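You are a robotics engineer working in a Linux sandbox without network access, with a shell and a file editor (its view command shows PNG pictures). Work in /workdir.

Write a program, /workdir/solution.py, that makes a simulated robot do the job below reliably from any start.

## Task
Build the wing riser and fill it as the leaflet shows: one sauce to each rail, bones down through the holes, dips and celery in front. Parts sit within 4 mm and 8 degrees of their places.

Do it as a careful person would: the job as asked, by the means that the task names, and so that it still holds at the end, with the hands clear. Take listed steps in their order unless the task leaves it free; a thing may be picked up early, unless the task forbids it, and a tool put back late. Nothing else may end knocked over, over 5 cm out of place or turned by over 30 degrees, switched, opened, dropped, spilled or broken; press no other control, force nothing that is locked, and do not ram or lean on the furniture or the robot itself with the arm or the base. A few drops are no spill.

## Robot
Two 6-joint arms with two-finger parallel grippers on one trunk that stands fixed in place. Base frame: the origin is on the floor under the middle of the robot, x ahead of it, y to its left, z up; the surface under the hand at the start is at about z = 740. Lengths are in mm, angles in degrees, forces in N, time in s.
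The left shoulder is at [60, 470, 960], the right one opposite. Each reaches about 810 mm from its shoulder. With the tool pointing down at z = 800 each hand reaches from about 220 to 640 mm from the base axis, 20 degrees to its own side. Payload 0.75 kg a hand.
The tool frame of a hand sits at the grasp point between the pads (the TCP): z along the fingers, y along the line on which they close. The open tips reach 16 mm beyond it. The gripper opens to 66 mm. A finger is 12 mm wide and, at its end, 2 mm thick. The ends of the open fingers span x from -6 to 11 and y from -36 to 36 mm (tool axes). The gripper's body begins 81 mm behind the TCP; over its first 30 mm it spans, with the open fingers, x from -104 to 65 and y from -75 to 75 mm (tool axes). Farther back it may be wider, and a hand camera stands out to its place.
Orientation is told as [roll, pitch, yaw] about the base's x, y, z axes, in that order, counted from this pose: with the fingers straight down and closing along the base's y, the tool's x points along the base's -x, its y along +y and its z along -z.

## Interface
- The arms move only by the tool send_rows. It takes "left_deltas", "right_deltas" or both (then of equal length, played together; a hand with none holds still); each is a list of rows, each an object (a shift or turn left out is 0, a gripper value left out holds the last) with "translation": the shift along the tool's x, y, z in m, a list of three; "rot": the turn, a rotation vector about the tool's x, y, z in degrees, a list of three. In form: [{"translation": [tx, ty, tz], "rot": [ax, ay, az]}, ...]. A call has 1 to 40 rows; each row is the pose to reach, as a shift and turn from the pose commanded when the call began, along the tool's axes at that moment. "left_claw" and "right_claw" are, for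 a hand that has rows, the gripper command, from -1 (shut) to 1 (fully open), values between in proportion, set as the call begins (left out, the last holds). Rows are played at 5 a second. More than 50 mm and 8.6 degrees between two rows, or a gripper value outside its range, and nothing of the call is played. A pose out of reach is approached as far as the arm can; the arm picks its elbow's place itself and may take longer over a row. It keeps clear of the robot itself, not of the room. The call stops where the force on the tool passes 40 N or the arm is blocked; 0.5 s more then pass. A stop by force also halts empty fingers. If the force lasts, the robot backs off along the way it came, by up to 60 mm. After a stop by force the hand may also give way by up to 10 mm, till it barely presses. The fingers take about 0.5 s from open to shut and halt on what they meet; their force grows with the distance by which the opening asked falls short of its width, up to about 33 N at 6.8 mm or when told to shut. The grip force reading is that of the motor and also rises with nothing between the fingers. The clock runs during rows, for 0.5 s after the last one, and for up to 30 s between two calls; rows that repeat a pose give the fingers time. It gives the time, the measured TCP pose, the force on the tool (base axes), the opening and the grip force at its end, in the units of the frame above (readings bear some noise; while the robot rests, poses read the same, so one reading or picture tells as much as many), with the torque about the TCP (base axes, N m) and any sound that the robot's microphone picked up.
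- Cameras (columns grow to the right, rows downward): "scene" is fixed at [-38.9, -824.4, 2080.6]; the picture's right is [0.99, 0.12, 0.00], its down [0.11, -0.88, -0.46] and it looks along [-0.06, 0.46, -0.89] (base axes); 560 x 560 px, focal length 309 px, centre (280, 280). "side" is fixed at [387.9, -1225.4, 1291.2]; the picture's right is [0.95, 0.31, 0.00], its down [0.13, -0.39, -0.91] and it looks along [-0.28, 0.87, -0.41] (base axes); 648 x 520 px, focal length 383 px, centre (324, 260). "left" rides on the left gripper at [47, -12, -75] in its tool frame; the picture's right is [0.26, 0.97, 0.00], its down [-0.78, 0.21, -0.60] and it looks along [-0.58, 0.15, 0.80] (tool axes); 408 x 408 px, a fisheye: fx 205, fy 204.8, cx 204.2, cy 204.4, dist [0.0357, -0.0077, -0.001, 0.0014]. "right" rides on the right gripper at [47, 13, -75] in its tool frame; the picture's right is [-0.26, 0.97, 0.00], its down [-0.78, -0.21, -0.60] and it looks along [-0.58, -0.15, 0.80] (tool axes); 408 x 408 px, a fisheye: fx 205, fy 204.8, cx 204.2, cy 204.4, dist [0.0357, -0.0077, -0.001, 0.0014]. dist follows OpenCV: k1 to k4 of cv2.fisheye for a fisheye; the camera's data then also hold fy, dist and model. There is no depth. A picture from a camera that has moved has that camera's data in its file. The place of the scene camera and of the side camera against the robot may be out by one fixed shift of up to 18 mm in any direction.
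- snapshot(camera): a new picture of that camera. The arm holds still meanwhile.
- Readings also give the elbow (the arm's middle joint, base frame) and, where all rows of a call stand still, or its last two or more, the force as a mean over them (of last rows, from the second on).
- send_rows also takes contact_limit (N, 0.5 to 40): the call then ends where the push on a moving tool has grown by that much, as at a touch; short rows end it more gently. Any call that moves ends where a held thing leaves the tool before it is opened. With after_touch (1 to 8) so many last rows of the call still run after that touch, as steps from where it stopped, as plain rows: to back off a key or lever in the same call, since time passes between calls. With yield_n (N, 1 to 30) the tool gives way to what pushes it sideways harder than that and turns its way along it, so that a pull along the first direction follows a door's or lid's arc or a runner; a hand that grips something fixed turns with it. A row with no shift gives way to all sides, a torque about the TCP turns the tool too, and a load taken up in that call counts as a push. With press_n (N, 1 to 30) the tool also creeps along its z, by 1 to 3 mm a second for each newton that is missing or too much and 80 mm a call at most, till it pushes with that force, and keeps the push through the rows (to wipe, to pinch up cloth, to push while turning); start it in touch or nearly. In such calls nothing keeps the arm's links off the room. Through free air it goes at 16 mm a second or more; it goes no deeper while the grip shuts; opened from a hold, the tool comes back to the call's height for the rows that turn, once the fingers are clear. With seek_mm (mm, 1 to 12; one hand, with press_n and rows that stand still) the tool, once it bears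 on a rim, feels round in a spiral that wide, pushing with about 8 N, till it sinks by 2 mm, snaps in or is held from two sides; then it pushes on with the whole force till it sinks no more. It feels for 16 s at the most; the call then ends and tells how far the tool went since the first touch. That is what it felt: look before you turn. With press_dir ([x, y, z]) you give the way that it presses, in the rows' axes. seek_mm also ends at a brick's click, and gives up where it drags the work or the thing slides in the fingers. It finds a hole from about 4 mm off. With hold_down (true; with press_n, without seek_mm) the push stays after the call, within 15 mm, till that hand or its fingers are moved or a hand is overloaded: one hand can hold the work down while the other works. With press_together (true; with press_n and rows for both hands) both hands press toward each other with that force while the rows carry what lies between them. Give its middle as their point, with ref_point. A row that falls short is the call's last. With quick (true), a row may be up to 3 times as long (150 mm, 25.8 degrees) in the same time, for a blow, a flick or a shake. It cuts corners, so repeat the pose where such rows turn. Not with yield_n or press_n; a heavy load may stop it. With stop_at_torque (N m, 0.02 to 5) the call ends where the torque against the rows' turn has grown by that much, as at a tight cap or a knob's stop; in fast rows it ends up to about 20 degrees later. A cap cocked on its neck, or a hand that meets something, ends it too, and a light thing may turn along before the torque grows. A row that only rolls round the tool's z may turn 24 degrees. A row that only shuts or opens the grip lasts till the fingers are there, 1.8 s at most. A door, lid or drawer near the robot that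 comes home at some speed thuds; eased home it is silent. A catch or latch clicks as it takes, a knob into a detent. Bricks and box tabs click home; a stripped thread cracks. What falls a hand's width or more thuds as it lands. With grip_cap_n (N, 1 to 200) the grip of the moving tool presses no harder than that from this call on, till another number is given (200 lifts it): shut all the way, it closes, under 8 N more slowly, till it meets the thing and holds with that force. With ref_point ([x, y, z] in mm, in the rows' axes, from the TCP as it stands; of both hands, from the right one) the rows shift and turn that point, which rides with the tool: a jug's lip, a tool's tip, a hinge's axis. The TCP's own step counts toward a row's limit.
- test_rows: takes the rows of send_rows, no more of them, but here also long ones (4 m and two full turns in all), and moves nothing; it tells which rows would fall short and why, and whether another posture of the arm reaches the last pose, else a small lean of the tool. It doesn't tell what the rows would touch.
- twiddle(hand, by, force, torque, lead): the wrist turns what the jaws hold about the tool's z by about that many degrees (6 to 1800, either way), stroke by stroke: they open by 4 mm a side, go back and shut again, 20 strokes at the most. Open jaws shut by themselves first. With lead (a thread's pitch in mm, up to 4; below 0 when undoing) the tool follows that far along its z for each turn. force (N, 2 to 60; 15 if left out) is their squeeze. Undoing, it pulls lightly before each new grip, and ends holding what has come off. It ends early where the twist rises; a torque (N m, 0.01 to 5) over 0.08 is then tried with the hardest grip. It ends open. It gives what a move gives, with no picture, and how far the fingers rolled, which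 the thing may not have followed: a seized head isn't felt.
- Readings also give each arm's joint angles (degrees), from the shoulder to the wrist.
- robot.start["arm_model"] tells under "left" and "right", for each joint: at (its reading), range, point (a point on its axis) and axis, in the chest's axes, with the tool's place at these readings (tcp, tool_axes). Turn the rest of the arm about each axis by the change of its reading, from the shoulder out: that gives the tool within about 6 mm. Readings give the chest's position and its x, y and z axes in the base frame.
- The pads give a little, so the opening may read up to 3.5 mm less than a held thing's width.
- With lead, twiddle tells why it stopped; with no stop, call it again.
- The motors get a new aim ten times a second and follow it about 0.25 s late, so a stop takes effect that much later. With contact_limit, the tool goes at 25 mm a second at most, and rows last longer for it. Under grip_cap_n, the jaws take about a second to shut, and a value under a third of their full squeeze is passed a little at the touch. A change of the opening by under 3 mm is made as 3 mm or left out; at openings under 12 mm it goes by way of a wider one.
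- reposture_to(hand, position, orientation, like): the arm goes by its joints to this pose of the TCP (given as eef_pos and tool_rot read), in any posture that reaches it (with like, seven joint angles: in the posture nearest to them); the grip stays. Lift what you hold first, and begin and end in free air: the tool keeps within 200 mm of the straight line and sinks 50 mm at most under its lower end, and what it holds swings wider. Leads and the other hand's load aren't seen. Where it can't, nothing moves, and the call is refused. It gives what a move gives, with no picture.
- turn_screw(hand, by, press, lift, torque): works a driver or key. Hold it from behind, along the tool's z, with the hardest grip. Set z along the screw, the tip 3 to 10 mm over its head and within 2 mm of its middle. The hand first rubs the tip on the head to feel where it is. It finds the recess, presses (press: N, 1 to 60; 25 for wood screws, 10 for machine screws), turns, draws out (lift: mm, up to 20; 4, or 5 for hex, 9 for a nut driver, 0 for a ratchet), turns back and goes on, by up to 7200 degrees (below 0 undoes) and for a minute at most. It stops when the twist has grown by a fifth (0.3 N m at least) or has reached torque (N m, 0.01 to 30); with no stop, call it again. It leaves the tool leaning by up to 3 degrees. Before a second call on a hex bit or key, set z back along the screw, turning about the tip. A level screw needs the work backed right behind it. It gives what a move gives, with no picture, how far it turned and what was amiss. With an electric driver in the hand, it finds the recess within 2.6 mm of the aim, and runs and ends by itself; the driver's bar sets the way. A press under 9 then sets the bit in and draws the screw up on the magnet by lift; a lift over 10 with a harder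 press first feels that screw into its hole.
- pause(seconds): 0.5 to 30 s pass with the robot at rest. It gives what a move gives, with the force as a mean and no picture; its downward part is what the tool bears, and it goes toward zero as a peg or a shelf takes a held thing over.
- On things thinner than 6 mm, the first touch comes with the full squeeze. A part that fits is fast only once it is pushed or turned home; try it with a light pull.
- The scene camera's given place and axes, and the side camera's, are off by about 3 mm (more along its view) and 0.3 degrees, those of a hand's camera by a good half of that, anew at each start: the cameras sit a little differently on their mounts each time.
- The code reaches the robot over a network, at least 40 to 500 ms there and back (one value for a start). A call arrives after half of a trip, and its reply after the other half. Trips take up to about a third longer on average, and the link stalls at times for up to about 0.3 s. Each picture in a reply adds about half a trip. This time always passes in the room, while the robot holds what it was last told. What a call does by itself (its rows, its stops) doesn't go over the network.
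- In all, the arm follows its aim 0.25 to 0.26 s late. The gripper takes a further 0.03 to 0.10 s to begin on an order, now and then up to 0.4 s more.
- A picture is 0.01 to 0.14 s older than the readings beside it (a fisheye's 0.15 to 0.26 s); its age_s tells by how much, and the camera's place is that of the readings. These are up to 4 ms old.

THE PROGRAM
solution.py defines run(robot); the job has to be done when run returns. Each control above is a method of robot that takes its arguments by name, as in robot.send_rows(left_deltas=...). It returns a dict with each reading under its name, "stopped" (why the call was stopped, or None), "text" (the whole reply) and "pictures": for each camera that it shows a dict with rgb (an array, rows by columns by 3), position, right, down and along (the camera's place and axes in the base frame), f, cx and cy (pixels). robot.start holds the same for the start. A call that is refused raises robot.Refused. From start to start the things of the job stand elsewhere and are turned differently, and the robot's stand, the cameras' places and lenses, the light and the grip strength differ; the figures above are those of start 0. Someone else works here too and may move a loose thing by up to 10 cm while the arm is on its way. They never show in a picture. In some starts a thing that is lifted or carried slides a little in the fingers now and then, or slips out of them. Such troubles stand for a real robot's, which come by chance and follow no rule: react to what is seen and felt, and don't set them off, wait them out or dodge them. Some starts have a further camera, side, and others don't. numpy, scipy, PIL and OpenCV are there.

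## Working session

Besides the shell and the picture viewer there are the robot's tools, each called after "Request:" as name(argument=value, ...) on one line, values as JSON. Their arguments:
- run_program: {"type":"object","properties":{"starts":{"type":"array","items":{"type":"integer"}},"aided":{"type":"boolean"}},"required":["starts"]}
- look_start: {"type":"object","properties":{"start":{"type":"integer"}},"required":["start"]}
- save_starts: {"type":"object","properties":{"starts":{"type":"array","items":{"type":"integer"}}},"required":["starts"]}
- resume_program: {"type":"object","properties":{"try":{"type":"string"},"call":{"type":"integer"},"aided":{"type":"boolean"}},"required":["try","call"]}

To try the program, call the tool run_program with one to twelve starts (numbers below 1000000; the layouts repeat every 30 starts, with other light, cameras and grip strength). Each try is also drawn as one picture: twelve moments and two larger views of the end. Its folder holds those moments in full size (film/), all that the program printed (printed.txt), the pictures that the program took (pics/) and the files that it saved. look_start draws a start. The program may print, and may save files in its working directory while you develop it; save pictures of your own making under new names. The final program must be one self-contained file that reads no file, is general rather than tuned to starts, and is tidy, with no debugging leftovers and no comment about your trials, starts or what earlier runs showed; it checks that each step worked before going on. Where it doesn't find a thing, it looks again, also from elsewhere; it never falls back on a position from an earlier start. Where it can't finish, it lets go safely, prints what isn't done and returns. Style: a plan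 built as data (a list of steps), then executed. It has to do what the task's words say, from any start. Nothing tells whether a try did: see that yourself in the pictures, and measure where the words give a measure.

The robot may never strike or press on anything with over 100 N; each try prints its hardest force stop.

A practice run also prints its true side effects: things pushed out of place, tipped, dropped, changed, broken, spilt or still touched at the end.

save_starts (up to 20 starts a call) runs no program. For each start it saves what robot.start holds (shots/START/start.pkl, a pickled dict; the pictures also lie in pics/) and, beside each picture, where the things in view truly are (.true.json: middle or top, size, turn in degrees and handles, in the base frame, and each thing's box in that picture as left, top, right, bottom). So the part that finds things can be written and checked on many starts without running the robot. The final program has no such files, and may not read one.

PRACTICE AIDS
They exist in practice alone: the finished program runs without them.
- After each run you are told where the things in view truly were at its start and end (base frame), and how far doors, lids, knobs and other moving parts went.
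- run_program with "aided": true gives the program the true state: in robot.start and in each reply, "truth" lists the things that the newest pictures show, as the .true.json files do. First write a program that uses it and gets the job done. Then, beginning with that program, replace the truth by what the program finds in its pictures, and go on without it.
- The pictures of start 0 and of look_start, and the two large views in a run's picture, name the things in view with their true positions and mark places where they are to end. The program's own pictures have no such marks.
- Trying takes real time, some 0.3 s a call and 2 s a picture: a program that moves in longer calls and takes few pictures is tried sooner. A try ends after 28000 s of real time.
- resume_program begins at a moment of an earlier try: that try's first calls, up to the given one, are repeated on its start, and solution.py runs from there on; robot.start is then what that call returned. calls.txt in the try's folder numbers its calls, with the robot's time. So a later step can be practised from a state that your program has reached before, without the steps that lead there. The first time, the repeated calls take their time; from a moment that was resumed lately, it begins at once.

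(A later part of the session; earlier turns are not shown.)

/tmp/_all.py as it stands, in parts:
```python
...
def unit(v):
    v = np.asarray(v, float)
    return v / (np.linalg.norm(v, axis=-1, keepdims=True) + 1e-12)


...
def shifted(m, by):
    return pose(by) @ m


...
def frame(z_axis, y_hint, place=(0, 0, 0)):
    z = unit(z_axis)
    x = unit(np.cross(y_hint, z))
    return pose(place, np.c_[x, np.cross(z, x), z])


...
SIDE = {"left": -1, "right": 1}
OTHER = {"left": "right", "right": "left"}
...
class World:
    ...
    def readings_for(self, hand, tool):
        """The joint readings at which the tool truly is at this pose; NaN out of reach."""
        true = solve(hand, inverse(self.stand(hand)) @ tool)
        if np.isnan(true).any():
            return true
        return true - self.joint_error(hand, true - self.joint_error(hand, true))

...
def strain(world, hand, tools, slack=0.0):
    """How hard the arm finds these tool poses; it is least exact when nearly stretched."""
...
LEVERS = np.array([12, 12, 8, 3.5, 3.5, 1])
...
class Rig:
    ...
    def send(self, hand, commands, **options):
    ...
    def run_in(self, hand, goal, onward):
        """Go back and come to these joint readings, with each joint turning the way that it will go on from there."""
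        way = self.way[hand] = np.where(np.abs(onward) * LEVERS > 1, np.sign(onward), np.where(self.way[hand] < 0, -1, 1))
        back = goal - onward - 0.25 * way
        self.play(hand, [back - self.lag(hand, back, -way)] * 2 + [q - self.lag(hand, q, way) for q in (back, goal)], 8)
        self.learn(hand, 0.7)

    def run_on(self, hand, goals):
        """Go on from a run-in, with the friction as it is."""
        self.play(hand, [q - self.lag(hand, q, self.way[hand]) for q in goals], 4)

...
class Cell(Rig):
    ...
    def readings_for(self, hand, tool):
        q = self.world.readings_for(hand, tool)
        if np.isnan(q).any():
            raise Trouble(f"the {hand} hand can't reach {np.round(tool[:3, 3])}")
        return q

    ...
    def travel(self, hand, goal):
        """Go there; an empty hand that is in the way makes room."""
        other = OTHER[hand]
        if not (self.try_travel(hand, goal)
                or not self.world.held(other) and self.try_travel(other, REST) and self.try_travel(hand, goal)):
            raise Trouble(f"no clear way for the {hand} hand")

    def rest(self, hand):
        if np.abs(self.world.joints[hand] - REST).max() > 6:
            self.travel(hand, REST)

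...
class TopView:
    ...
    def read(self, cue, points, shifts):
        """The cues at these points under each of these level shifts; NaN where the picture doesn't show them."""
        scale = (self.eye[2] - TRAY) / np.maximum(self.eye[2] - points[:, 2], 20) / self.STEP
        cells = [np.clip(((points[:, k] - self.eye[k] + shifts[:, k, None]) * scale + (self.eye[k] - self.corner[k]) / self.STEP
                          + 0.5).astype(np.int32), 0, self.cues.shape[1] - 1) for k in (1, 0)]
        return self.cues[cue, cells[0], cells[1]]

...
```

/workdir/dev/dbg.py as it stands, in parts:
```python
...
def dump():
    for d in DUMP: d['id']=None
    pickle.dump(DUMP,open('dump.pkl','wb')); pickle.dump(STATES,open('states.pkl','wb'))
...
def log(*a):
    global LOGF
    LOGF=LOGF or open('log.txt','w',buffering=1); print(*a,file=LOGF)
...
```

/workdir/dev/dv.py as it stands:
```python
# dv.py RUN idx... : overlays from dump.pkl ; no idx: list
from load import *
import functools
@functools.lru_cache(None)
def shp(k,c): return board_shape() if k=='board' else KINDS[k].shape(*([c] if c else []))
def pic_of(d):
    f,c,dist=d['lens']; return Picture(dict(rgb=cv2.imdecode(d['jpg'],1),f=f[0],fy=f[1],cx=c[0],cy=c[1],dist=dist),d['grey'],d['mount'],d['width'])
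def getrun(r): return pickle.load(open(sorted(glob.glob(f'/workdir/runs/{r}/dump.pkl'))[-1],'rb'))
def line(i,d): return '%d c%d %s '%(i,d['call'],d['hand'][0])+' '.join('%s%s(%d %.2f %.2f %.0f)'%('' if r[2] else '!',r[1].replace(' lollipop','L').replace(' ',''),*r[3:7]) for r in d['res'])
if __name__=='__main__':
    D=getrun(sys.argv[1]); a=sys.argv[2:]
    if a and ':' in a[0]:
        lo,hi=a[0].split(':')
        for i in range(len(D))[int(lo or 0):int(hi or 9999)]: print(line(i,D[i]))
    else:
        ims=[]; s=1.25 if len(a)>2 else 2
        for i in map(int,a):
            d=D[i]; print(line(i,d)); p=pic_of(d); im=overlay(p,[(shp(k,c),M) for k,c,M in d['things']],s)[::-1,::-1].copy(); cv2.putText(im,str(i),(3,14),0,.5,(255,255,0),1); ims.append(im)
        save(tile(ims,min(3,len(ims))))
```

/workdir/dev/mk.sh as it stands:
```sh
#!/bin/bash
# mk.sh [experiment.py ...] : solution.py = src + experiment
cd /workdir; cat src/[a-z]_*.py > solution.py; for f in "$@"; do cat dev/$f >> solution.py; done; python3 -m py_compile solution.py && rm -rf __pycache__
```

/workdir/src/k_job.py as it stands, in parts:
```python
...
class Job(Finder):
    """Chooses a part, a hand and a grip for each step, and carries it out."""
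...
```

```bash
cd /workdir && cat > /tmp/lp.py <<'E'
import pickle,re,numpy as np
rows=pickle.load(open('/tmp/rows.pkl','rb'))
n=0
for r in rows:
    if r['true'][2]>=2 and r['run'].startswith('034'):
        L=open('/workdir/runs/%s/log.txt'%r['run']).read().split('\n')
        i=[k for k,l in enumerate(L) if ' p%d '%r['p'] in l and 'DOWN' in l][0]
        print(r['run'],r['hand'],r['true'])
        for l in L[i-5:i+1]: print('  ',re.sub(r' +',' ',l)[:130])
        n+=1
        if n>8: break
E
python3 /tmp/lp.py; cat src/d_world.py | sed -n 1,226p
```

```text
034_start271 left [3.01223957 0.00883368 2.        ]
    c436 p160 t596 over w off [-0.9 -0. 45.9] rot [-0.2 -0.6 -0.1] w33.5 F[-7. 4. -0.]
    c439 p162 t600 over w off [ 0.5 -0.6 47.8] rot [ 0.3 -0.1 0.2] w33.5 F[ 3. -2. 2.]
    c442 p164 t602 DOWN w off [ 0. -0. 38.9] rot [ 0.1 -0.1 0.2] w33.5 F[ 1. -1. 1.]
    c445 p166 t605 DOWN w off [ 0.4 -0.3 28.2] rot [ 0.8 0.1 -0.1] w33.5 F[-3. 1. 1.]
    c448 p168 t608 DOWN w off [ 0.1 2.2 12.9] rot [-0.1 -0.1 0.3] w33.5 F[0. 0. 0.]
    c451 p170 t610 DOWN w off [2.4 0.5 2.4] rot [ 1.4 -0.3 0.4] w33.5 F[ 2. -1. 2.]
034_start276 right [0. 3. 2.]
    #18 c408 p152 t550 put r cost 0.0 tilt 0
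    c418 p156 t566 over w off [-0.6 0.1 49.4] rot [ 0. -0.5 -0.2] w33.1 F[-2. -3. 0.]
    c421 p158 t568 DOWN w off [-1.3 1.5 40.3] rot [ 0.2 -0.2 0.3] w33.1 F[-0. -0. 2.]
    c424 p160 t571 DOWN w off [-2.3 1.7 27.1] rot [ 0.2 -0.3 0.6] w33.1 F[0. 0. 2.]
    c427 p162 t574 DOWN w off [-2.3 2.4 12.8] rot [-0. 0.3 0.6] w33.1 F[-1. -2. -0.]
    c430 p164 t576 DOWN w off [-1.1 2.8 1.3] rot [-0.2 -0.6 0.7] w33.1 F[-2. -2. 4.]
034_start285 left [3.01223957 2.00883368 2.        ]
    #27 c581 p206 t875 put l cost 0.0 tilt 0
    c592 p210 t894 over w off [-0.2 -0.1 48.4] rot [ 0. -0.6 0.4] w32.9 F[ 2. -2. 1.]
    c595 p212 t896 DOWN w off [ 1.4 0.9 40. ] rot [-0.3 -0.3 0.3] w32.9 F[ 2. -0. 2.]
    c598 p214 t899 DOWN w off [ 0.7 1. 21.9] rot [-0.4 -0.7 0.3] w32.9 F[ 4. -1. 1.]
    c601 p216 t902 DOWN w off [ 1.4 1.2 14.6] rot [ 0.6 -0.8 0.2] w32.9 F[ 1. -0. 1.]
    c604 p218 t905 DOWN w off [3. 3.2 2.3] rot [ 1.1 -0.3 0.6] w32.9 F[ 0. -1. 3.]
034_start285 left [-2.98776043 -2.99116632  2.        ]
    c778 p278 t1209 over w off [ 0.4 1.8 50.3] rot [-0.1 -0.3 -0.4] w32.7 F[1. 0. 1.]
    c781 p280 t1213 over w off [-0.1 0.2 48.1] rot [-0.2 0.1 -0.1] w32.7 F[ 1. -1. 2.]
    c784 p282 t1216 DOWN w off [-0.8 0.1 37.5] rot [-0.2 -0.1 -0.2] w32.7 F[-1. 1. 1.]
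    c787 p284 t1219 DOWN w off [-1.1 0.3 22.8] rot [-0. -0.3 -0.1] w32.7 F[-2. 2. -0.]
    c790 p286 t1222 DOWN w off [-0.7 -0.4 13.2] rot [-1.5 -0.3 -0.1] w32.7 F[0. 0. 2.]
    c793 p288 t1225 DOWN w off [-2.5 -2.9 1.7] rot [ 2. 0.1 -0.4] w32.7 F[-2. 2. 4.]
034_start285 left [2.02417081 2.03533203 2.        ]
    c968 p348 t1542 over w off [ 0.2 -1. 51.3] rot [-0.3 0.2 -0.2] w32.4 F[ 0. -0. 1.]
    c971 p350 t1546 over w off [-0.1 0.5 47.2] rot [0.7 0.2 0.1] w32.4 F[ 0. -2. 1.]
    c974 p352 t1548 DOWN w off [ 2. 2.4 38.4] rot [ 0.1 -0.2 0.4] w32.4 F[ 1. -1. 2.]
    c977 p354 t1551 DOWN w off [ 1.8 2.4 26. ] rot [ 0.6 -0.2 0.2] w32.4 F[ 1. -0. 1.]
    c980 p356 t1554 DOWN w off [ 2.1 2.4 14.1] rot [-0.4 0.2 -0. ] w32.4 F[ 1. -0. 1.]
    c983 p358 t1557 DOWN w off [2.7 3. 1.5] rot [ 0.7 0.1 -0. ] w32.4 F[ 0. -1. 4.]
034_start286 right [-1.  2.  2.]
    #20 c437 p162 t693 put r cost 2.2 tilt 0
    c448 p166 t713 over w off [-0.5 0.2 53.5] rot [ 0.1 -0.7 -0.1] w32.3 F[ 2. 0. -0.]
    c451 p168 t716 DOWN w off [-0.5 0.1 38.8] rot [ 0. -0.2 -0. ] w32.3 F[ 1. -1. 1.]
    c454 p170 t719 DOWN w off [-1. 0.7 24.6] rot [0.1 0.4 0.1] w32.3 F[1. 1. 0.]
    c457 p172 t722 DOWN w off [-1.6 0.4 12.8] rot [0.3 1.3 0. ] w32.3 F[1. 1. 1.]
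    c460 p174 t726 DOWN w off [-1. 1.6 2.1] rot [-0.1 -1.2 0.1] w32.3 F[ 0. -0. 2.]
034_start286 left [2. 1. 2.]
    #34 c761 p280 t1244 put l cost 0.0 tilt 0
    c773 p284 t1269 over w off [ 0. -0. 51.9] rot [-0.2 0.4 -0.1] w33.0 F[1. 0. 1.]
    c776 p286 t1272 DOWN w off [ 0.6 0.2 38.9] rot [-0.5 -0. -0.1] w33.0 F[ 0. -1. 2.]
    c779 p288 t1275 DOWN w off [-1. 0.7 23.3] rot [ 0.7 -0.1 0. ] w33.0 F[-3. 2. 0.]
    c782 p290 t1279 DOWN w off [ 1.5 1.2 13. ] rot [ 0.2 -0.1 -0.1] w33.0 F[1. 0. 2.]
    c785 p292 t1282 DOWN w off [2.1 1.3 1.3] rot [-0.2 -0.2 0. ] w33.0 F[-1. 2. 4.]
034_start286 left [4. 1. 2.]
    #39 c880 p324 t1454 put l cost 0.0 tilt 0
    c891 p328 t1474 over w off [ 0.4 -0.9 53. ] rot [ 0. 0.1 -0.2] w33.0 F[-1. -1. 1.]
    c894 p330 t1477 DOWN w off [ 0.6 -0.4 38.3] rot [-0.1 0. -0.4] w33.0 F[-0. -1. 0.]
    c897 p332 t1481 DOWN w off [ 0.4 0.8 26.4] rot [ 0. -0. -0.2] w33.0 F[ 0. -0. 1.]
    c900 p334 t1484 DOWN w off [ 0.4 1.1 12.4] rot [ 0.6 0. -0.1] w33.0 F[ 1. -1. 2.]
    c903 p336 t1487 DOWN w off [3.2 1.1 1.8] rot [ 0.7 0.1 -0.1] w32.7 F[-1. 1. 6.]
034_start287 right [-1.03548546  2.92051302  2.        ]
    c413 p158 t618 over w off [-0.1 -1.1 44. ] rot [-0.2 0.4 0.2] w33.3 F[-4. -2. 0.]
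    c416 p160 t622 over w off [ 1.6 0.1 52. ] rot [ 0.2 -0.1 0. ] w33.3 F[1. 0. 2.]
    c419 p162 t625 DOWN w off [-0.2 -0.8 35.8] rot [0.3 0.1 0. ] w33.3 F[3. 1. 0.]
    c422 p164 t628 DOWN w off [-1. 0.6 24.3] rot [ 0.1 0.2 -0. ] w33.3 F[2. 0. 1.]
    c425 p166 t631 DOWN w off [-1.6 1.5 13.9] rot [0.1 0.6 0.1] w33.3 F[ 1. -0. 1.]
    c428 p168 t634 DOWN w off [-1.7 1.9 1.7] rot [-0.1 -0.4 0.2] w33.3 F[ 1. -0. 3.]
# ---------------------------------------------------------------- the filter

# An arm's errors: joint offsets, sag under its weight, the camera's mount, the stand, and play in the joints.
OFFSET, SAG, MOUNT, STAND, PLAY = slice(0, 6), slice(6, 10), slice(10, 16), slice(16, 22), slice(22, 28)
ARM_SPREAD = np.r_[1.0, 1.0, 1.0, 3.5, 3.5, 3.5, [1.2] * 4, [0.2] * 3, 1.3, 1.3, 2.5, 0.4, 0.4, 0.1, [2.5] * 3,
                   0.07, 0.09, 0.11, 0.25, 0.2, 0.2]
PICTURE_FLOOR = np.diag([0.08] * 6) ** 2
MISFIT = 27


def spread_of(*sigmas):
    return np.diag(np.square(sigmas, dtype=float))


def level_spread(where, sigmas):
    """A spread given about and along the room's axes, in the frame of a thing at this pose."""
    change = adjoint(pose(turn=where[:3, :3].T))
    return change @ spread_of(*sigmas) @ change.T


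def shaken_by(thing, distance):
    """The spread of a thing whose every end may have moved by about this much."""
    return spread_of(*[distance / thing.shape.radius / RAD] * 3, *[distance] * 3)


class Thing:
    """A part, with its pose in the frame of its parent: the room (None), a hand, or another part."""

    def __init__(self, kind, shape, states, colour=None):
        self.kind, self.shape, self.states, self.colour = kind, shape, states, colour
        self.parent, self.local = None, np.eye(4)
        self.step, self.views, self.grip, self.found, self.origin = None, 0, None, None, None
        self.misses, self.hunches, self.hemmed_in = [], [], False

    def __str__(self):
        return f"{self.colour} {self.kind}" if self.colour else self.kind


class World:
    """An extended Kalman filter over the errors of both arms and the poses of the parts."""

    def __init__(self, mounts, joints):
        self.mounts, self.joints = mounts, dict(joints)
        self.errors = {hand: np.zeros(len(ARM_SPREAD)) for hand in SIDE}
        self.states = {hand: np.arange(len(ARM_SPREAD)) + k * len(ARM_SPREAD) for k, hand in enumerate(SIDE)}
        self.covariance = spread_of(*ARM_SPREAD, *ARM_SPREAD)
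        self.things, self.widths = [], dict.fromkeys(SIDE, OPEN)

    # ------------------------------------------------------------ arms

    @staticmethod
    def bending(hand, q):
        """How far each unit of sag turns each joint."""
        tool, axes, points = forward(hand, q)
        masses = [(apply(tool, -110 * Z), 1.0, 4), (points[3], 0.5, 2), (points[2], 1.0, 1)]
        table = np.zeros((6, 4))
        for joint, scale in zip(range(1, 5), (1000, 400, 90, 90)):
            moment = sum(mass * (at - points[joint]) for at, mass, last in masses if joint <= last)
            table[joint, joint - 1] = (moment[1] * -axes[joint, 0] + moment[0] * axes[joint, 1]) / scale
        return table

    def stand(self, hand):
        root = pose(shoulder(hand))
        return root @ small_pose(self.errors[hand][STAND]) @ inverse(root)

    def joint_error(self, hand, q):
        e = self.errors[hand]
        return e[OFFSET] + e[PLAY] + self.bending(hand, q) @ e[SAG]

    def tool(self, hand, q=None):
        """Where the tool truly is at these joint readings."""
        q = self.joints[hand] if q is None else q
        return self.stand(hand) @ forward(hand, q + self.joint_error(hand, q))[0]

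    def readings_for(self, hand, tool):
        """The joint readings at which the tool truly is at this pose; NaN out of reach."""
        true = solve(hand, inverse(self.stand(hand)) @ tool)
        if np.isnan(true).any():
            return true
        return true - self.joint_error(hand, true - self.joint_error(hand, true))

    def mount(self, hand):
        return self.mounts[hand] @ small_pose(self.errors[hand][MOUNT])

    def camera(self, hand):
        return self.tool(hand) @ self.mount(hand)

    def moved(self, hand, q, shaken=False):
        """Take new joint readings; the play is drawn anew as far as the joints have turned."""
        kept = np.exp(-np.abs(q - self.joints[hand]).sum() / 25 - 2 * shaken) * 0.97
        play = self.states[hand][PLAY]
        self.errors[hand][PLAY] *= kept
        self.covariance[play] *= kept
        self.covariance[:, play] *= kept
        self.covariance[play, play] += (1 - kept ** 2) * ARM_SPREAD[PLAY] ** 2
        self.joints[hand] = q

    # ------------------------------------------------------------ poses and their slopes

    def where(self, node):
        if node is None:
            return np.eye(4)
        return self.tool(node) if node in SIDE else self.where(node.parent) @ node.local

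    def slope(self, node):
        """How the node's pose, as a twist in the base frame, changes with the filter's states."""
        if node is None:
            return np.zeros((6, len(self.covariance)))
        if node not in SIDE:
            slope = self.slope(node.parent)
            slope[:, node.states] = adjoint(self.where(node))
            return slope
        q, states, slope = self.joints[node], self.states[node], self.slope(None)
        _, axes, points = forward(node, q + self.joint_error(node, q))
        joints = np.vstack([axes.T, np.cross(points, axes).T * RAD])
        slope[:, states[OFFSET]] = slope[:, states[PLAY]] = joints
        slope[:, states[SAG]] = joints @ self.bending(node, q)
        slope[:, states[STAND]] = adjoint(pose(shoulder(node)))
        return slope

    def camera_slope(self, hand):
        slope = self.slope(hand)
        slope[:, self.states[hand][MOUNT]] = adjoint(self.camera(hand))
        return slope

    def doubt(self, node, against, at):
        """The covariance of the node's pose against another's, as a twist in the frame `at`."""
        slope = adjoint(inverse(at)) @ (self.slope(node) - self.slope(against))
        return slope @ self.covariance @ slope.T

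    # ------------------------------------------------------------ things

    def create(self, kind, shape, colour=None):
        """A thing that has its states in the filter, but is not among the things found yet."""
        count = len(self.covariance)
        self.covariance = np.pad(self.covariance, (0, 6))
        return Thing(kind, shape, np.arange(count, count + 6), colour)

    def put(self, thing, parent, local, spread):
        """Forget what was known of the thing, and start from this pose."""
        thing.parent, thing.local = parent, local
        self.covariance[thing.states] = self.covariance[:, thing.states] = 0
        self.loosen(thing, spread)

    def loosen(self, thing, spread):
        self.covariance[np.ix_(thing.states, thing.states)] += spread

    def attach(self, thing, parent):
        """Let the thing ride on another parent from where it is."""
        where = self.where(thing)
        change = np.eye(len(self.covariance))
        change[thing.states] = adjoint(inverse(where)) @ (self.slope(thing) - self.slope(parent))
        self.covariance = change @ self.covariance @ change.T
        thing.parent, thing.local = parent, inverse(self.where(parent)) @ where

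    def forearm(self, hand, q=None):
        _, axes, points = forward(hand, self.joints[hand] if q is None else q)
        return frame(SIDE[hand] * axes[3], axes[1], points[3])

    def bodies(self, hand, without=()):
        """The shapes and poses of all that is about a hand, with the other arm."""
        other = OTHER[hand]
        return ([(thing.shape, self.where(thing)) for thing in self.things if thing not in without]
                + [(hand_shape(round(self.widths[other])), self.tool(other)), (FOREARM_SHAPE, self.forearm(other))])

    def held(self, hand):
        return next((thing for thing in self.things if thing.parent == hand), None)

    def grasps(self, hand):
        return is_held(self.held(hand).grip, self.widths[hand])

    # ------------------------------------------------------------ measurements

    def correct(self, slope, information, pull, shrink=True):
        """Take in a measurement of slope @ states, given in information form."""
        shared = self.covariance @ slope.T
        gain = shared @ np.linalg.inv(np.eye(len(pull)) + information @ slope @ shared)
        step = gain @ pull
        for hand in SIDE:
            self.errors[hand] += step[self.states[hand]]
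        for thing in self.things:
            thing.local = thing.local @ small_pose(step[thing.states])
        if shrink:
            self.covariance -= gain @ information @ shared.T
            self.covariance = (self.covariance + self.covariance.T) / 2

    @contextlib.contextmanager
    def trial(self):
        """Whatever is taken in meanwhile is forgotten afterwards."""
        errors = {hand: error.copy() for hand, error in self.errors.items()}
        covariance, poses = self.covariance.copy(), [thing.local for thing in self.things]
        yield
        self.errors, self.covariance = errors, covariance
        for thing, local in zip(self.things, poses):
            thing.local = local

    def level(self, thing):
        """Take in that a thing is not rolled about its x, which the outline of a stick hardly tells."""
        where = self.where(thing)
        roll = np.arctan2(where[2, 1], where[2, 2]) / RAD
        self.correct((adjoint(inverse(where)) @ self.slope(thing))[:1], np.array([[4.0]]), np.array([-4 * roll]))

    def compare(self, hand, picture, thing, extra=0.0):
        """Match the thing to the picture without taking the result in."""
        camera, where = self.camera(hand), self.where(thing)
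        slope = adjoint(inverse(where)) @ (self.slope(thing) - self.camera_slope(hand))
        spread = slope @ self.covariance @ slope.T + PICTURE_FLOOR + extra
        others = [(shape, inverse(camera) @ at) for shape, at in self.bodies(hand, [thing])]
        return match(picture, thing.shape, inverse(camera) @ where, others, spread), slope, spread

    def observe(self, hand, picture, thing, edges=0.45, inside=0.55):
        """Match the thing to the picture and take the result in, if it fits; gives the match and whether it did."""
        for again in (True, True, False):
            found, slope, spread = self.compare(hand, picture, thing)
            if found.seen < 12 or found.edges < edges or found.inside < inside or found.misfit > MISFIT:
                return found, False
            pull = (found.information + np.linalg.inv(spread)) @ found.twist
            damping = np.linalg.inv(np.eye(6) + found.information @ PICTURE_FLOOR)
            far = again and (np.abs(found.twist[:3]).max() > 3 or np.abs(found.twist[3:]).max() > 12)
            self.correct(slope, damping @ found.information, damping @ pull, shrink=not far)
            if thing.kind == "celery" and thing.parent not in SIDE:
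                self.level(thing)
            if not far:
                return found, True
```

```bash
cd /workdir && sed -n '/^def match/,$p' src/c_vision.py; cat dev/load.py; cat > /tmp/lv.py <<'E'
import pickle,numpy as np,cv2
rows=[r for r in pickle.load(open('/tmp/rows.pkl','rb')) if r['tilt']>=9 and r['run'].startswith('034')][:6]
tiles=[]
for r in rows:
    D=pickle.load(open('/workdir/runs/%s/dump.pkl'%r['run'],'rb'))
    for d in D[r['p']:r['p']+2]:
        im=cv2.imdecode(d['jpg'],1)[:,:,::-1][20:330,50:360].copy(); cv2.putText(im,'%s %s %d'%(r['run'][-3:],d['hand'],r['tilt']),(4,14),0,0.5,(0,255,255),1); tiles.append(im)
cv2.imwrite('/tmp/v.png',np.vstack([np.hstack(tiles[i:i+4]) for i in range(0,12,4)]))
E
python3 /tmp/lv.py
```

```text
def match(picture, shape, in_camera, others, covariance):
    """Fit a shape to a picture; the covariance and the twist found are in the shape's frame."""
    stiffness = np.linalg.inv(covariance)
    total, spread = np.zeros(6), covariance
    for _ in range(4):
        outline = Outline(picture, shape, in_camera @ small_pose(total), others, spread)
        if outline.count < 6:
            return NO_MATCH
        noise = np.hypot(0.6, shape.roughness * outline.gain)
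        width = np.percentile(outline.spread, 70)
        starts = [np.zeros(6)]
        if width > 1.5:
            tries = SPREAD @ np.linalg.cholesky(spread).T
            score = outline.scores(tries @ outline.slope.T, max(1.2, width / 3)) - (SPREAD ** 2).sum(1)
            starts += list(tries[np.argsort(-score)[:4]])
        widths = np.geomspace(max(width, 3), 2, 8)
        fits = [outline.refine(start, -total, stiffness, noise, widths) for start in starts]
        step, information, share = max(fits, key=lambda f: f[2].sum() - 0.5 * (total + f[0]) @ stiffness @ (total + f[0]))
        total = twist_of(small_pose(total) @ small_pose(step))
        shift = outline.slope @ step
        if np.abs(shift).max() < 2.5:
            break
        spread = 6 * np.linalg.inv(information + 5 * stiffness)
    at = np.arange(outline.count), np.clip(np.round(shift).astype(int) + outline.reach, 0, 2 * outline.reach)
    coloured, fits = ~np.isin(outline.cue, [CUES.index("light"), CUES.index("any")]), share > 0.25
    telling = fits | ~coloured | (np.minimum(outline.inner[at], outline.outer[at]) < 0.6)
    return Match(total, information, int(telling.sum()), fits.sum() / max(telling.sum(), 1),
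                 np.where(coloured, outline.inner[at], 1)[coloured | fits].mean() if coloured.any() else 1.0, total @ stiffness @ total)


import glob,os,pickle,sys
_src=''.join(open(f).read() for f in sorted(glob.glob('/workdir/src/[a-z]_*.py')))
open('/tmp/_all.py','w').write(_src)
exec(compile(_src,'/tmp/_all.py','exec'))
np.set_printoptions(precision=2,suppress=True,linewidth=170)
def save(im,f='/tmp/v.png'): cv2.imwrite(f,np.ascontiguousarray(im[...,::-1]))
def tile(ims,c):
    ims=list(ims)+[ims[0]*0]*(-len(ims)%c); return np.vstack([np.hstack(ims[i:i+c]) for i in range(0,len(ims),c)])
def read_tool(r,h): return pose(r[h+'_eef_pos'],Rotation.from_euler('xyz',r[h+'_tool_rot'],degrees=True).as_matrix()@FINGERS_DOWN)
def read_q(r,h): return solve(h,read_tool(r,h))
def cam_pose(p):
    U,_,V=np.linalg.svd(np.c_[p['right'],p['down'],p['along']]); return pose(p['position'],U@V)
def things(r):
    t=r['truth']; return t['things'] if isinstance(t,dict) else t
def overlay(pic,bodies,s=2,color=(0,255,0),im=None):
    if im is None:
        im=cv2.resize(pic.rgb,None,fx=s,fy=s,interpolation=cv2.INTER_CUBIC)
        c,_=cv2.findContours(cv2.resize(pic.clear,None,fx=s,fy=s).astype(np.uint8),cv2.RETR_LIST,cv2.CHAIN_APPROX_NONE); cv2.drawContours(im,c,-1,(0,120,255),1)
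    for i,(sh,M) in enumerate(bodies):
        o=Outline(pic,sh,M,bodies[:i]+bodies[i+1:],np.eye(6)*.01)
        if o.count>=6:
            for u in o.pixels: cv2.circle(im,tuple(np.round(((u+.5)*s-.5)*16).astype(int).tolist()),10 if s>1.5 else 4,color,-1,cv2.LINE_AA,4)
    return im
def new_world(st):
    return World({h:inverse(read_tool(st,h))@cam_pose(st['pictures'][h]) for h in SIDE},{h:read_q(st,h) for h in SIDE})
def greys(st): return {h:grey_point(st['pictures'][h]['rgb']) for h in SIDE}

def make_shape(k,c): return board_shape() if k=='board' else KINDS[k].shape(*([c] if c else []))
def restore(run,i=-1):
    S=pickle.load(open(sorted(glob.glob(f'/workdir/runs/{run}/states.pkl'))[-1],'rb'))[i]
    W=World(S['mounts'],S['joints']); W.errors=S['errors']; W.widths=S['widths']
    for k,c,p,l,st in S['things']: t=W.add(k,make_shape(k,c),c); t.local=l; t.step=Step(*st) if st else None
    for t,(k,c,p,l,st) in zip(W.things,S['things']): t.parent=W.things[p] if isinstance(p,int) else p
    for t,e in zip(W.things,S.get('extra',[])): t.views,t.grip,t.origin=e; t.grip=Grip(*t.grip[:4]) if isinstance(t.grip,tuple) else None
    W.covariance=S['cov']
    for t,st in zip(W.things,S.get('states',[])): t.states=st
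    job=Job.__new__(Job); job.world=W; job.back=S['back']; job.floor=TABLE; job.fixtures=list(zip([s for k in FIXTURES for s,_ in FIXTURES[k]],S.get('fixtures',[]))); job.board=[t for t in W.things if t.kind=='board'][0]; job.missing=[]; job.trays={}; job.front=S.get('front',300); job.todo=[Step(*s) for s in S['todo']]
    for k,c,st,h,o in S.get('missing',[]): t=Thing(k,make_shape(k,c),st,c); t.hunches=h; t.origin=o; job.missing.append(t)
    for t,m in zip(W.things,S.get('misses',[])): t.misses=m
    for t,m in zip(W.things,S.get('found',[])): t.found=m
    return job

def _add(W,k,sh,c=None): t=W.create(k,sh,c); W.things.append(t); return t
World.add=_add
```

View /tmp/v.png

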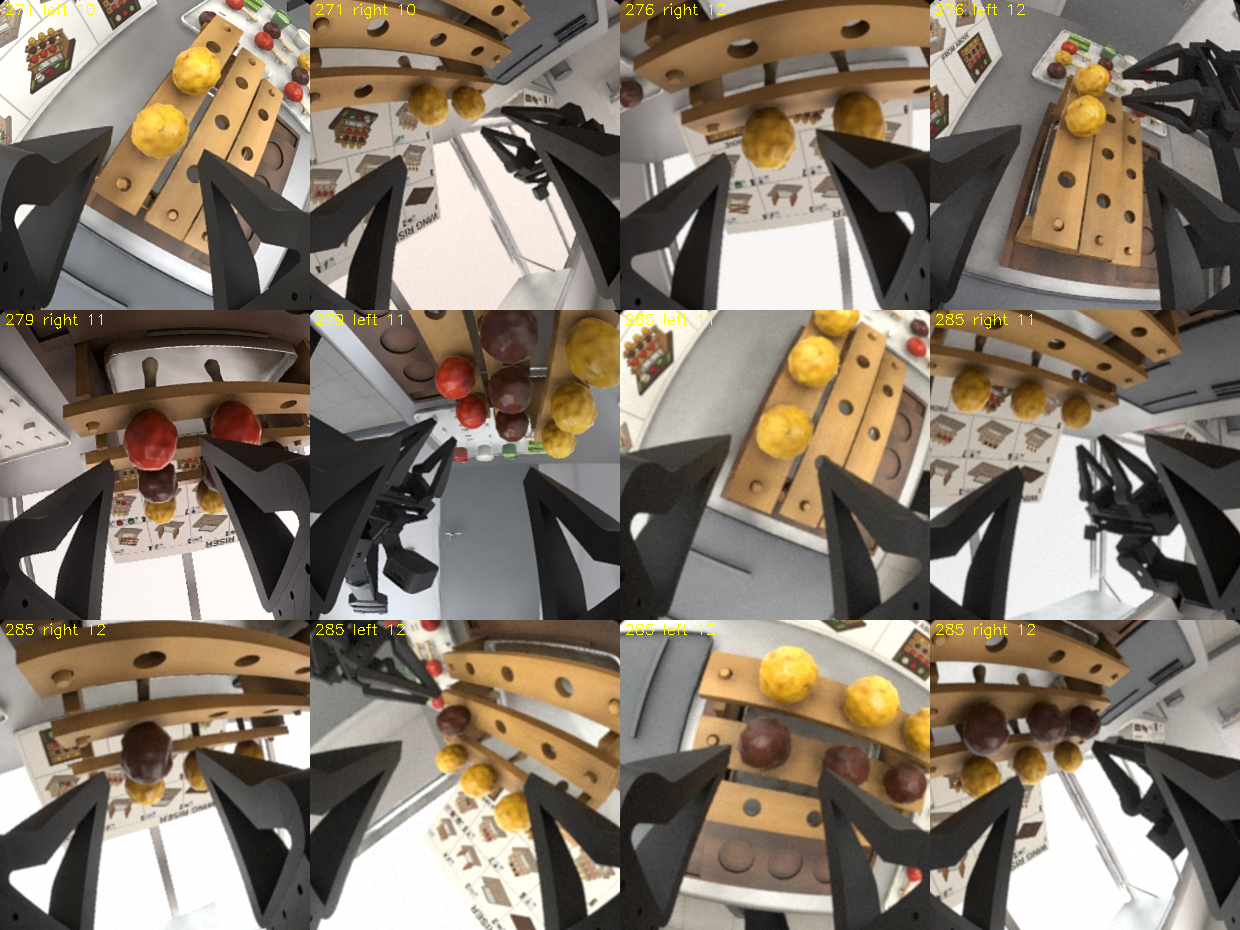

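```bash
cd /workdir && cat > /tmp/lq.py <<'E'
import pickle,numpy as np,collections
np.set_printoptions(precision=1,suppress=True,linewidth=200)
rows=pickle.load(open('/tmp/rows.pkl','rb'))
g=collections.defaultdict(list)
for r in rows: g[round(np.hypot(*r['est1'][:2])*4)/4].append(r['tilt'])
for k in sorted(g): print(k,sorted(g[k]))
print()
for a,b,c in ((1.3,1.2,3),(1.5,1.2,3),(1.2,1,2.5),(1.5,1.2,4),(1.8,1.2,3)):
    ok=[r for r in rows if np.hypot(*r['est'][:2])<a and r['est'][2]<b and np.hypot(*r['rot'][:2])<c]
    print(a,b,c,len(ok),len(rows),sorted(r['tilt'] for r in ok)[-14:])
print([(r['tilt0'],round(np.hypot(*r['rot'][:2]),1)) for r in rows if r['tilt0']>=4])
E
python3 /tmp/lq.py
```

```text
0.0 [2]
0.25 [0, 0, 0, 0, 1, 1, 1, 1, 1, 1, 1, 1, 1, 1, 2, 2, 2, 2, 2, 2, 2]
0.5 [1, 1, 1, 1, 1, 1, 1, 1, 1, 1, 1, 1, 1, 1, 1, 1, 1, 1, 1, 1, 1, 1, 1, 1, 1, 1, 2, 2, 2, 2, 2, 2, 3, 3, 3, 3, 5, 5, 6, 8]
0.75 [0, 0, 0, 1, 1, 1, 1, 1, 1, 1, 1, 1, 1, 1, 1, 1, 1, 1, 1, 1, 1, 1, 1, 1, 1, 2, 2, 2, 2, 2, 2, 2, 2, 2, 2, 2, 3, 3, 3, 3, 4, 4, 4, 5, 6, 8]
1.0 [0, 0, 1, 1, 1, 1, 1, 1, 1, 1, 1, 1, 1, 1, 1, 2, 2, 2, 2, 2, 2, 2, 3, 3, 3, 3, 3, 3, 4, 4, 5, 5, 5, 5, 5, 6, 6, 6, 6]
1.25 [0, 1, 1, 1, 1, 2, 3, 3, 3, 4, 4, 4, 4, 5]
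1.5 [1, 1, 1, 2, 2, 3, 3, 4, 4, 4, 5, 7, 10, 12, 12]
1.75 [2, 2, 4, 6, 8, 9, 9, 11, 11]
2.0 [8, 9, 10, 11, 11, 12]
2.25 [6, 10, 12, 12, 12]
2.5 [4, 10, 10, 12, 12]
3.25 [11, 12, 13]
3.5 [2, 3, 13]

1.3 1.2 3 147 207 [4, 4, 5, 5, 5, 5, 5, 6, 6, 6, 6, 9, 10, 12]
1.5 1.2 3 156 207 [4, 5, 5, 5, 5, 5, 6, 6, 6, 6, 8, 9, 10, 12]
1.2 1 2.5 138 207 [4, 4, 4, 5, 5, 5, 5, 5, 6, 6, 6, 9, 10, 12]
1.5 1.2 4 156 207 [4, 5, 5, 5, 5, 5, 6, 6, 6, 6, 8, 9, 10, 12]
1.8 1.2 3 161 207 [5, 5, 5, 5, 5, 6, 6, 6, 6, 8, 9, 10, 11, 12]
[(5, np.float64(2.9)), (6, np.float64(0.9)), (5, np.float64(0.5)), (4, np.float64(0.6)), (8, np.float64(1.6)), (5, np.float64(1.5)), (6, np.float64(5.7)), (7, np.float64(6.8)), (4, np.float64(0.3)), (4, np.float64(0.6)), (6, np.float64(0.4)), (4, np.float64(2.0)), (4, np.float64(1.0)), (6, np.float64(0.9)), (5, np.float64(4.5)), (6, np.float64(0.6))]
```

```bash
cd /workdir && for a in "031_start183 202" "031_start226 402" "034_start285 308" "031_start200 340"; do set -- $a; grep -n -B4 -A1 " p$2 .*DOWN" runs/$1/log.txt | sed 's/  */ /g' | cut -c1-140; echo; done; grep -n "^ *5[0-9][0-9]" runs/031_start183/calls.txt | head -3; cat > /tmp/lw.py <<'E'
import pickle,numpy as np
np.set_printoptions(precision=1,suppress=True,linewidth=200)
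rows=pickle.load(open('/tmp/rows.pkl','rb')); D=None;run=None;out=[]
for r in rows:
    if r['run']!=run: run=r['run']; D=pickle.load(open('/workdir/runs/%s/dump.pkl'%run,'rb'))
    a,b=[D[r['p']+k]['camera']@np.linalg.inv(D[r['p']+k]['mount']) for k in(-2,0)]
    d=(np.linalg.inv(a)@b)[:3,3]; out.append(d)
    if r['true'][2]<1 and r['tilt']-r['tilt0']>=4: print(run,r['p'],r['hand'],r['tilt0'],r['tilt'],'withdrawn',d,'meat moved',a[:3,:3].T@(r['est1']-r['est']),'F',r['F'],'z',r['z'],D[r['p']]['width'])
out=np.array(out); print(out.mean(0),out.std(0),np.abs(out).max(0))
E
python3 /tmp/lw.py
```

```text
99- c485 p194 t710 over w off [-0.4 0.4 51.6] rot [ 0. -0.6 -0.1] w31.9 F[1. 1. 2.]
100- c488 p196 t712 DOWN w off [-0.8 0.3 41.2] rot [-0.1 -0.4 -0.1] w31.9 F[0. 1. 1.]
101- c491 p198 t715 DOWN w off [-1.2 0.2 20.5] rot [-0.7 1.3 -0.1] w31.9 F[-4. -4. 2.]
102- c494 p200 t718 DOWN w off [-0.8 0.4 13.5] rot [-0.1 0.8 0.2] w31.9 F[1. 1. 2.]
103: c497 p202 t721 DOWN w off [-0.5 -0.4 -0.1] rot [-0.1 -0.1 0.1] w31.9 F[-3. -2. 5.]
104- c504 p204 t730 free off [-0.9 -1.6 -0.1] rot [ 0.9 0.5 -0. ] w47.1 F[ 2. 3. -2.]

209- c1018 p394 t1313 over w off [ 0.1 0. 49.2] rot [ 0.3 -0.5 -0.7] w32.4 F[-0. -0. 1.]
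210- c1021 p396 t1315 DOWN w off [-1.3 0.4 38.6] rot [ 0. -0.3 -0.3] w32.4 F[0. 1. 1.]
211- c1024 p398 t1317 DOWN w off [-2. -0.9 20.1] rot [-0.6 1.2 -0.3] w32.4 F[-2. -3. 2.]
212- c1027 p400 t1320 DOWN w off [-1.1 1.3 12.3] rot [ 0.3 1. -0. ] w32.4 F[ 0. -1. 1.]
213: c1030 p402 t1322 DOWN w off [-0.5 -0.1 -0.1] rot [ 0.1 0.1 -0.1] w32.4 F[-2. -3. 5.]
214- c1037 p404 t1331 free off [-0.9 -1.2 -0.8] rot [ 1.7 -0.4 0.2] w46.2 F[ 2. 4. -1.]

164- c830 p300 t1282 over w off [ 0.5 -0.9 48.9] rot [-0.1 -0.2 -0.1] w31.7 F[ 0. -0. 1.]
165- c833 p302 t1285 DOWN w off [-0.5 -0.3 38. ] rot [-0.2 -0.1 0.1] w31.7 F[ 0. -0. 1.]
166- c836 p304 t1288 DOWN w off [-0.5 0.4 26. ] rot [ 0.1 -0.8 0.1] w31.7 F[ 1. -0. 1.]
167- c839 p306 t1291 DOWN w off [-2. 0.4 10.8] rot [-0.2 0.5 0.3] w31.7 F[-0. -1. 2.]
168: c842 p308 t1295 DOWN w off [-0.8 0. -0.6] rot [0.4 0.8 0.3] w31.3 F[-1. -3. 4.]
169- c849 p310 t1306 free off [ 2.3 -0.6 -2. ] rot [ 3.9 5.2 -0.9] w46.2 F[ 2. 5. -2.]

178- c867 p332 t1290 over w off [ 0.7 -0.8 51.9] rot [ 0.2 0.5 -0.1] w33.4 F[1. 0. 2.]
179- c870 p334 t1293 DOWN w off [ 1. 0.1 38.6] rot [-0. -0.2 0.1] w33.4 F[ 0. -0. 1.]
180- c873 p336 t1296 DOWN w off [ 1. -0.1 25.1] rot [ 0.4 -1.4 0.2] w33.4 F[0. 1. 1.]
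181- c876 p338 t1299 DOWN w off [-2.9 -0.7 8.1] rot [-0.5 0.7 0.3] w33.4 F[-2. -2. 1.]
182: c879 p340 t1302 DOWN w off [ 1.3 -0.3 -0.9] rot [-1. 1.3 -0.1] w33.4 F[-1. -1. 3.]
183- c886 p342 t1312 free off [ 0.7 0.2 -1.1] rot [-1.9 2.5 -0.4] w47.0 F[ 3. 3. -2.]

500:500 725.1 s send_rows
501:501 725.3 s snapshot
502:502 725.6 s snapshot
031_start183 202 right 1 9 withdrawn [  8.6  -3.9 -41.5] meat moved [ 0.2 -1.1 -0.6] F [-3. -2.  5.] z [ 0.9  0.2 -0.3] 47.1
031_start226 402 right 2 10 withdrawn [  5.2  -3.3 -42.2] meat moved [ 1.  -0.9 -0.4] F [-2. -3.  5.] z [ 0.9  0.3 -0.4] 46.2
034_start282 350 left 1 5 withdrawn [  3.7  -1.5 -40.4] meat moved [0.3 2.2 0.1] F [ 0. -0.  2.] z [ 0.4 -0.3 -0.9] 47.0
034_start286 244 right 1 6 withdrawn [  6.1  -4.2 -41.5] meat moved [ 0.1 -0.6 -0.7] F [-3. -4.  4.] z [ 0.9  0.3 -0.3] 46.5
034_start290 226 left 1 6 withdrawn [ -3.  -0. -42.] meat moved [-1.3  1.  -0.4] F [-6.  5.  2.] z [ 0.6 -0.1 -0.8] 46.4
[  2.5  -0.  -42.5] [4.  1.5 1.9] [14.5  5.5 47.3]
```

```bash
cd /workdir && cat dev/rp.py | head -40; sed -n '/^def hand_points/,/^def /p;/^def hand_shape/,/^def /p' src/*.py | head -60; cat > dev/x5.py <<'E'
def run(robot):
    import pickle
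    job=Job(robot); W=job.world; out=[]
    for hand in SIDE: job.rest(hand)
    for hand,at,z in (('right',(480,-30,860),(0.9,0.25,-0.35)),('right',(600,-60,900),(0.7,0.3,-0.6)),('left',(560,100,880),(0.4,-0.3,-0.87))):
        job.rest(OTHER[hand])
        z=unit(np.array(z)); tools=[frame(z,s*np.cross(Z,z),at) for s in (1,-1)]
        tool=min(tools,key=lambda t:np.nan_to_num(strain(W,hand,t),nan=1e9))
        R=lambda h:job.readings_for(hand,shifted(tool,Z*h))
        job.travel(hand,shifted(tool,Z*40))
        def rec(tag): out.append((tag,hand,job.command[hand].copy(),W.joints[hand].copy(),job.way[hand].copy()))
        for _ in range(2): job.run_in(hand,R(30),R(30)-R(40)); rec('in')
        for h in range(28,-1,-2): job.run_on(hand,[R(h)]); rec('down')
        for j in range(5):
            step=0.6/LEVERS[j]*(2 if j==1 else 1)
            for s in (-1,1):
                for k in range(14):
                    c=job.command[hand].copy(); c[j]+=s*step*(job.way[hand][j] or 1); job.send(hand,[c]); rec('j%d'%j)
    pickle.dump(out,open('creep.pkl','wb'))
E
dev/mk.sh x5.py
```

```text
# rp.py RUN state [n]: replay the pictures of a put phase through check_hold
from dv import *
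def replay(run,si,n=99,verbose=True):
    D=getrun(run); SS=pickle.load(open(f'/workdir/runs/{run}/states.pkl','rb')); job=restore(run,si); W=job.world
    hand=[h for h in SIDE if W.held(h)][0]; t=W.held(hand); step=job.todo[0]; car=job.carriers(step)
    Q=[d for d in D if SS[si]['call']<d['call']<=SS[si+1]['call']]
    def picture(h):
        d=Q.pop(0); assert d['hand']==h
        return pic_of(d)
    job.picture=picture; l0=t.local.copy(); out=[]
    while Q and n:
        n-=1
        if Q[0]['hand']!=hand or not is_held(t.grip,Q[0]['width']): break
        w=OTHER[hand] if len(Q)>1 and Q[1]['hand']!=hand else None
        for h in SIDE:
            if np.abs(W.joints[h]-Q[0]['joints'][h]).max()>0: W.moved(h,Q[0]['joints'][h])
        W.widths[hand]=Q[0]['width']
        if w: W.widths[w]=Q[1]['width']
        c=Q[0]['call']; OPT.clear(); seen=job.check_hold(hand,*car,watcher=w,carried=not out)
        seat=job.seat(step); turn=min(symmetries(t.kind),key=lambda s:np.linalg.norm(twist_of(inverse(seat@s)@W.where(t))[:3])); seat=seat@turn
        inh=twist_of(t.local@inverse(l0)); off=W.where(t)[:3,3]-seat[:3,3]; r=twist_of(inverse(seat)@W.where(t))[:3]
        out.append((inh,off,r))
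        if verbose: print(c,'inhand',inh.round(1),'off',off.round(1),'rot',r.round(1),'play',W.errors[hand][PLAY][3:].round(1),' '.join(OPT))
    return out
OPT=[]
_cmp=World.compare
def compare(s,h,p,t,extra=0.0):
    r=_cmp(s,h,p,t,extra)
    if not np.isscalar(extra) and t.parent in SIDE and len(OPT)<4: OPT.append('%d/%.2f/%.0f'%(r[0].seen,r[0].edges,r[0].misfit))
    return r
World.compare=compare
if __name__=='__main__': replay(sys.argv[1],int(sys.argv[2]),*map(int,sys.argv[3:]))
def hand_points(opening):
    finger = FINGER_POINTS + Y * opening / 2
    return np.vstack([finger, finger * [1, -1, 1], BODY_POINTS])


@functools.lru_cache(None)
def hand_shape(opening):
def hand_shape(opening):
    s = Shape()
    for box in HAND_BOXES:
        s.solid(*box)
    for side, (near, far) in itertools.product((-1, 1), [(17, 5), (5, -10), (-10, -25), (-25, -38), (-38, -68)]):
        x0, x1, y0, y1 = finger_section((near + 2 * far) / 3)
        s.solid((x0, side * (y0 + opening / 2), far), (x1, side * (y1 + opening / 2), near))
    return s.done()


def forearm_shape():
```

Request:
run_program(starts=[183], aided=true)

```text
start 183: the program ran to its end; ended at 481 s after 485 calls; force stops 0; side effects: none; picture: runs/035_start183/film.png
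truly, at the start (base frame, mm): wing riser board middle [516.0, -4.0, 752.0], turned -90.0 degrees; drip pan middle [415.0, 268.0, 752.0], turned -90.0 degrees; stepped side middle [419.0, 427.0, 802.0], turned -90.0 degrees; stepped side middle [419.0, 383.0, 802.0], turned -90.0 degrees; wing rail middle [520.0, 315.0, 757.0], turned -90.0 degrees; buffalo chicken lollipop middle [505.0, -251.0, 760.0], turned -91.0 degrees; buffalo chicken lollipop middle [603.0, -313.0, 760.0], turned -91.0 degrees; buffalo chicken lollipop middle [406.0, -189.0, 760.0], turned -91.0 degrees; wing rail middle [576.0, 315.0, 757.0], turned -90.0 degrees; barbecue chicken lollipop middle [606.0, -193.0, 760.0], turned -91.0 degrees; barbecue chicken lollipop middle [404.0, -248.0, 760.0], turned -91.0 degrees; barbecue chicken lollipop middle [503.0, -311.0, 760.0], turned -91.0 degrees; wing rail middle [632.0, 315.0, 757.0], turned -90.0 degrees; lemon chicken lollipop middle [403.0, -308.0, 760.0], turned -91.0 degrees; lemon chicken lollipop middle [506.0, -191.0, 760.0], turned -91.0 degrees; lemon chicken lollipop middle [604.0, -253.0, 760.0], turned -91.0 degrees
truly, at the end (base frame, mm): wing riser board middle [516.0, -4.0, 752.0], turned -90.0 degrees; drip pan middle [415.0, 268.0, 752.0], turned -90.0 degrees; stepped side middle [419.0, 427.0, 802.0], turned -90.0 degrees; stepped side middle [419.0, 383.0, 802.0], turned -90.0 degrees; wing rail middle [520.0, 315.0, 757.0], turned -90.0 degrees; buffalo chicken lollipop middle [505.0, -251.0, 760.0], turned -91.0 degrees; buffalo chicken lollipop middle [603.0, -313.0, 760.0], turned -91.0 degrees; buffalo chicken lollipop middle [406.0, -189.0, 760.0], turned -91.0 degrees; wing rail middle [576.0, 315.0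, 757.0], turned -90.0 degrees; barbecue chicken lollipop middle [606.0, -193.0, 760.0], turned -91.0 degrees; barbecue chicken lollipop middle [404.0, -248.0, 760.0], turned -91.0 degrees; barbecue chicken lollipop middle [503.0, -311.0, 760.0], turned -91.0 degrees; wing rail middle [632.0, 315.0, 757.0], turned -90.0 degrees; lemon chicken lollipop middle [403.0, -308.0, 760.0], turned -91.0 degrees; lemon chicken lollipop middle [506.0, -191.0, 760.0], turned -91.0 degrees; lemon chicken lollipop middle [604.0, -253.0, 760.0], turned -91.0 degrees
```

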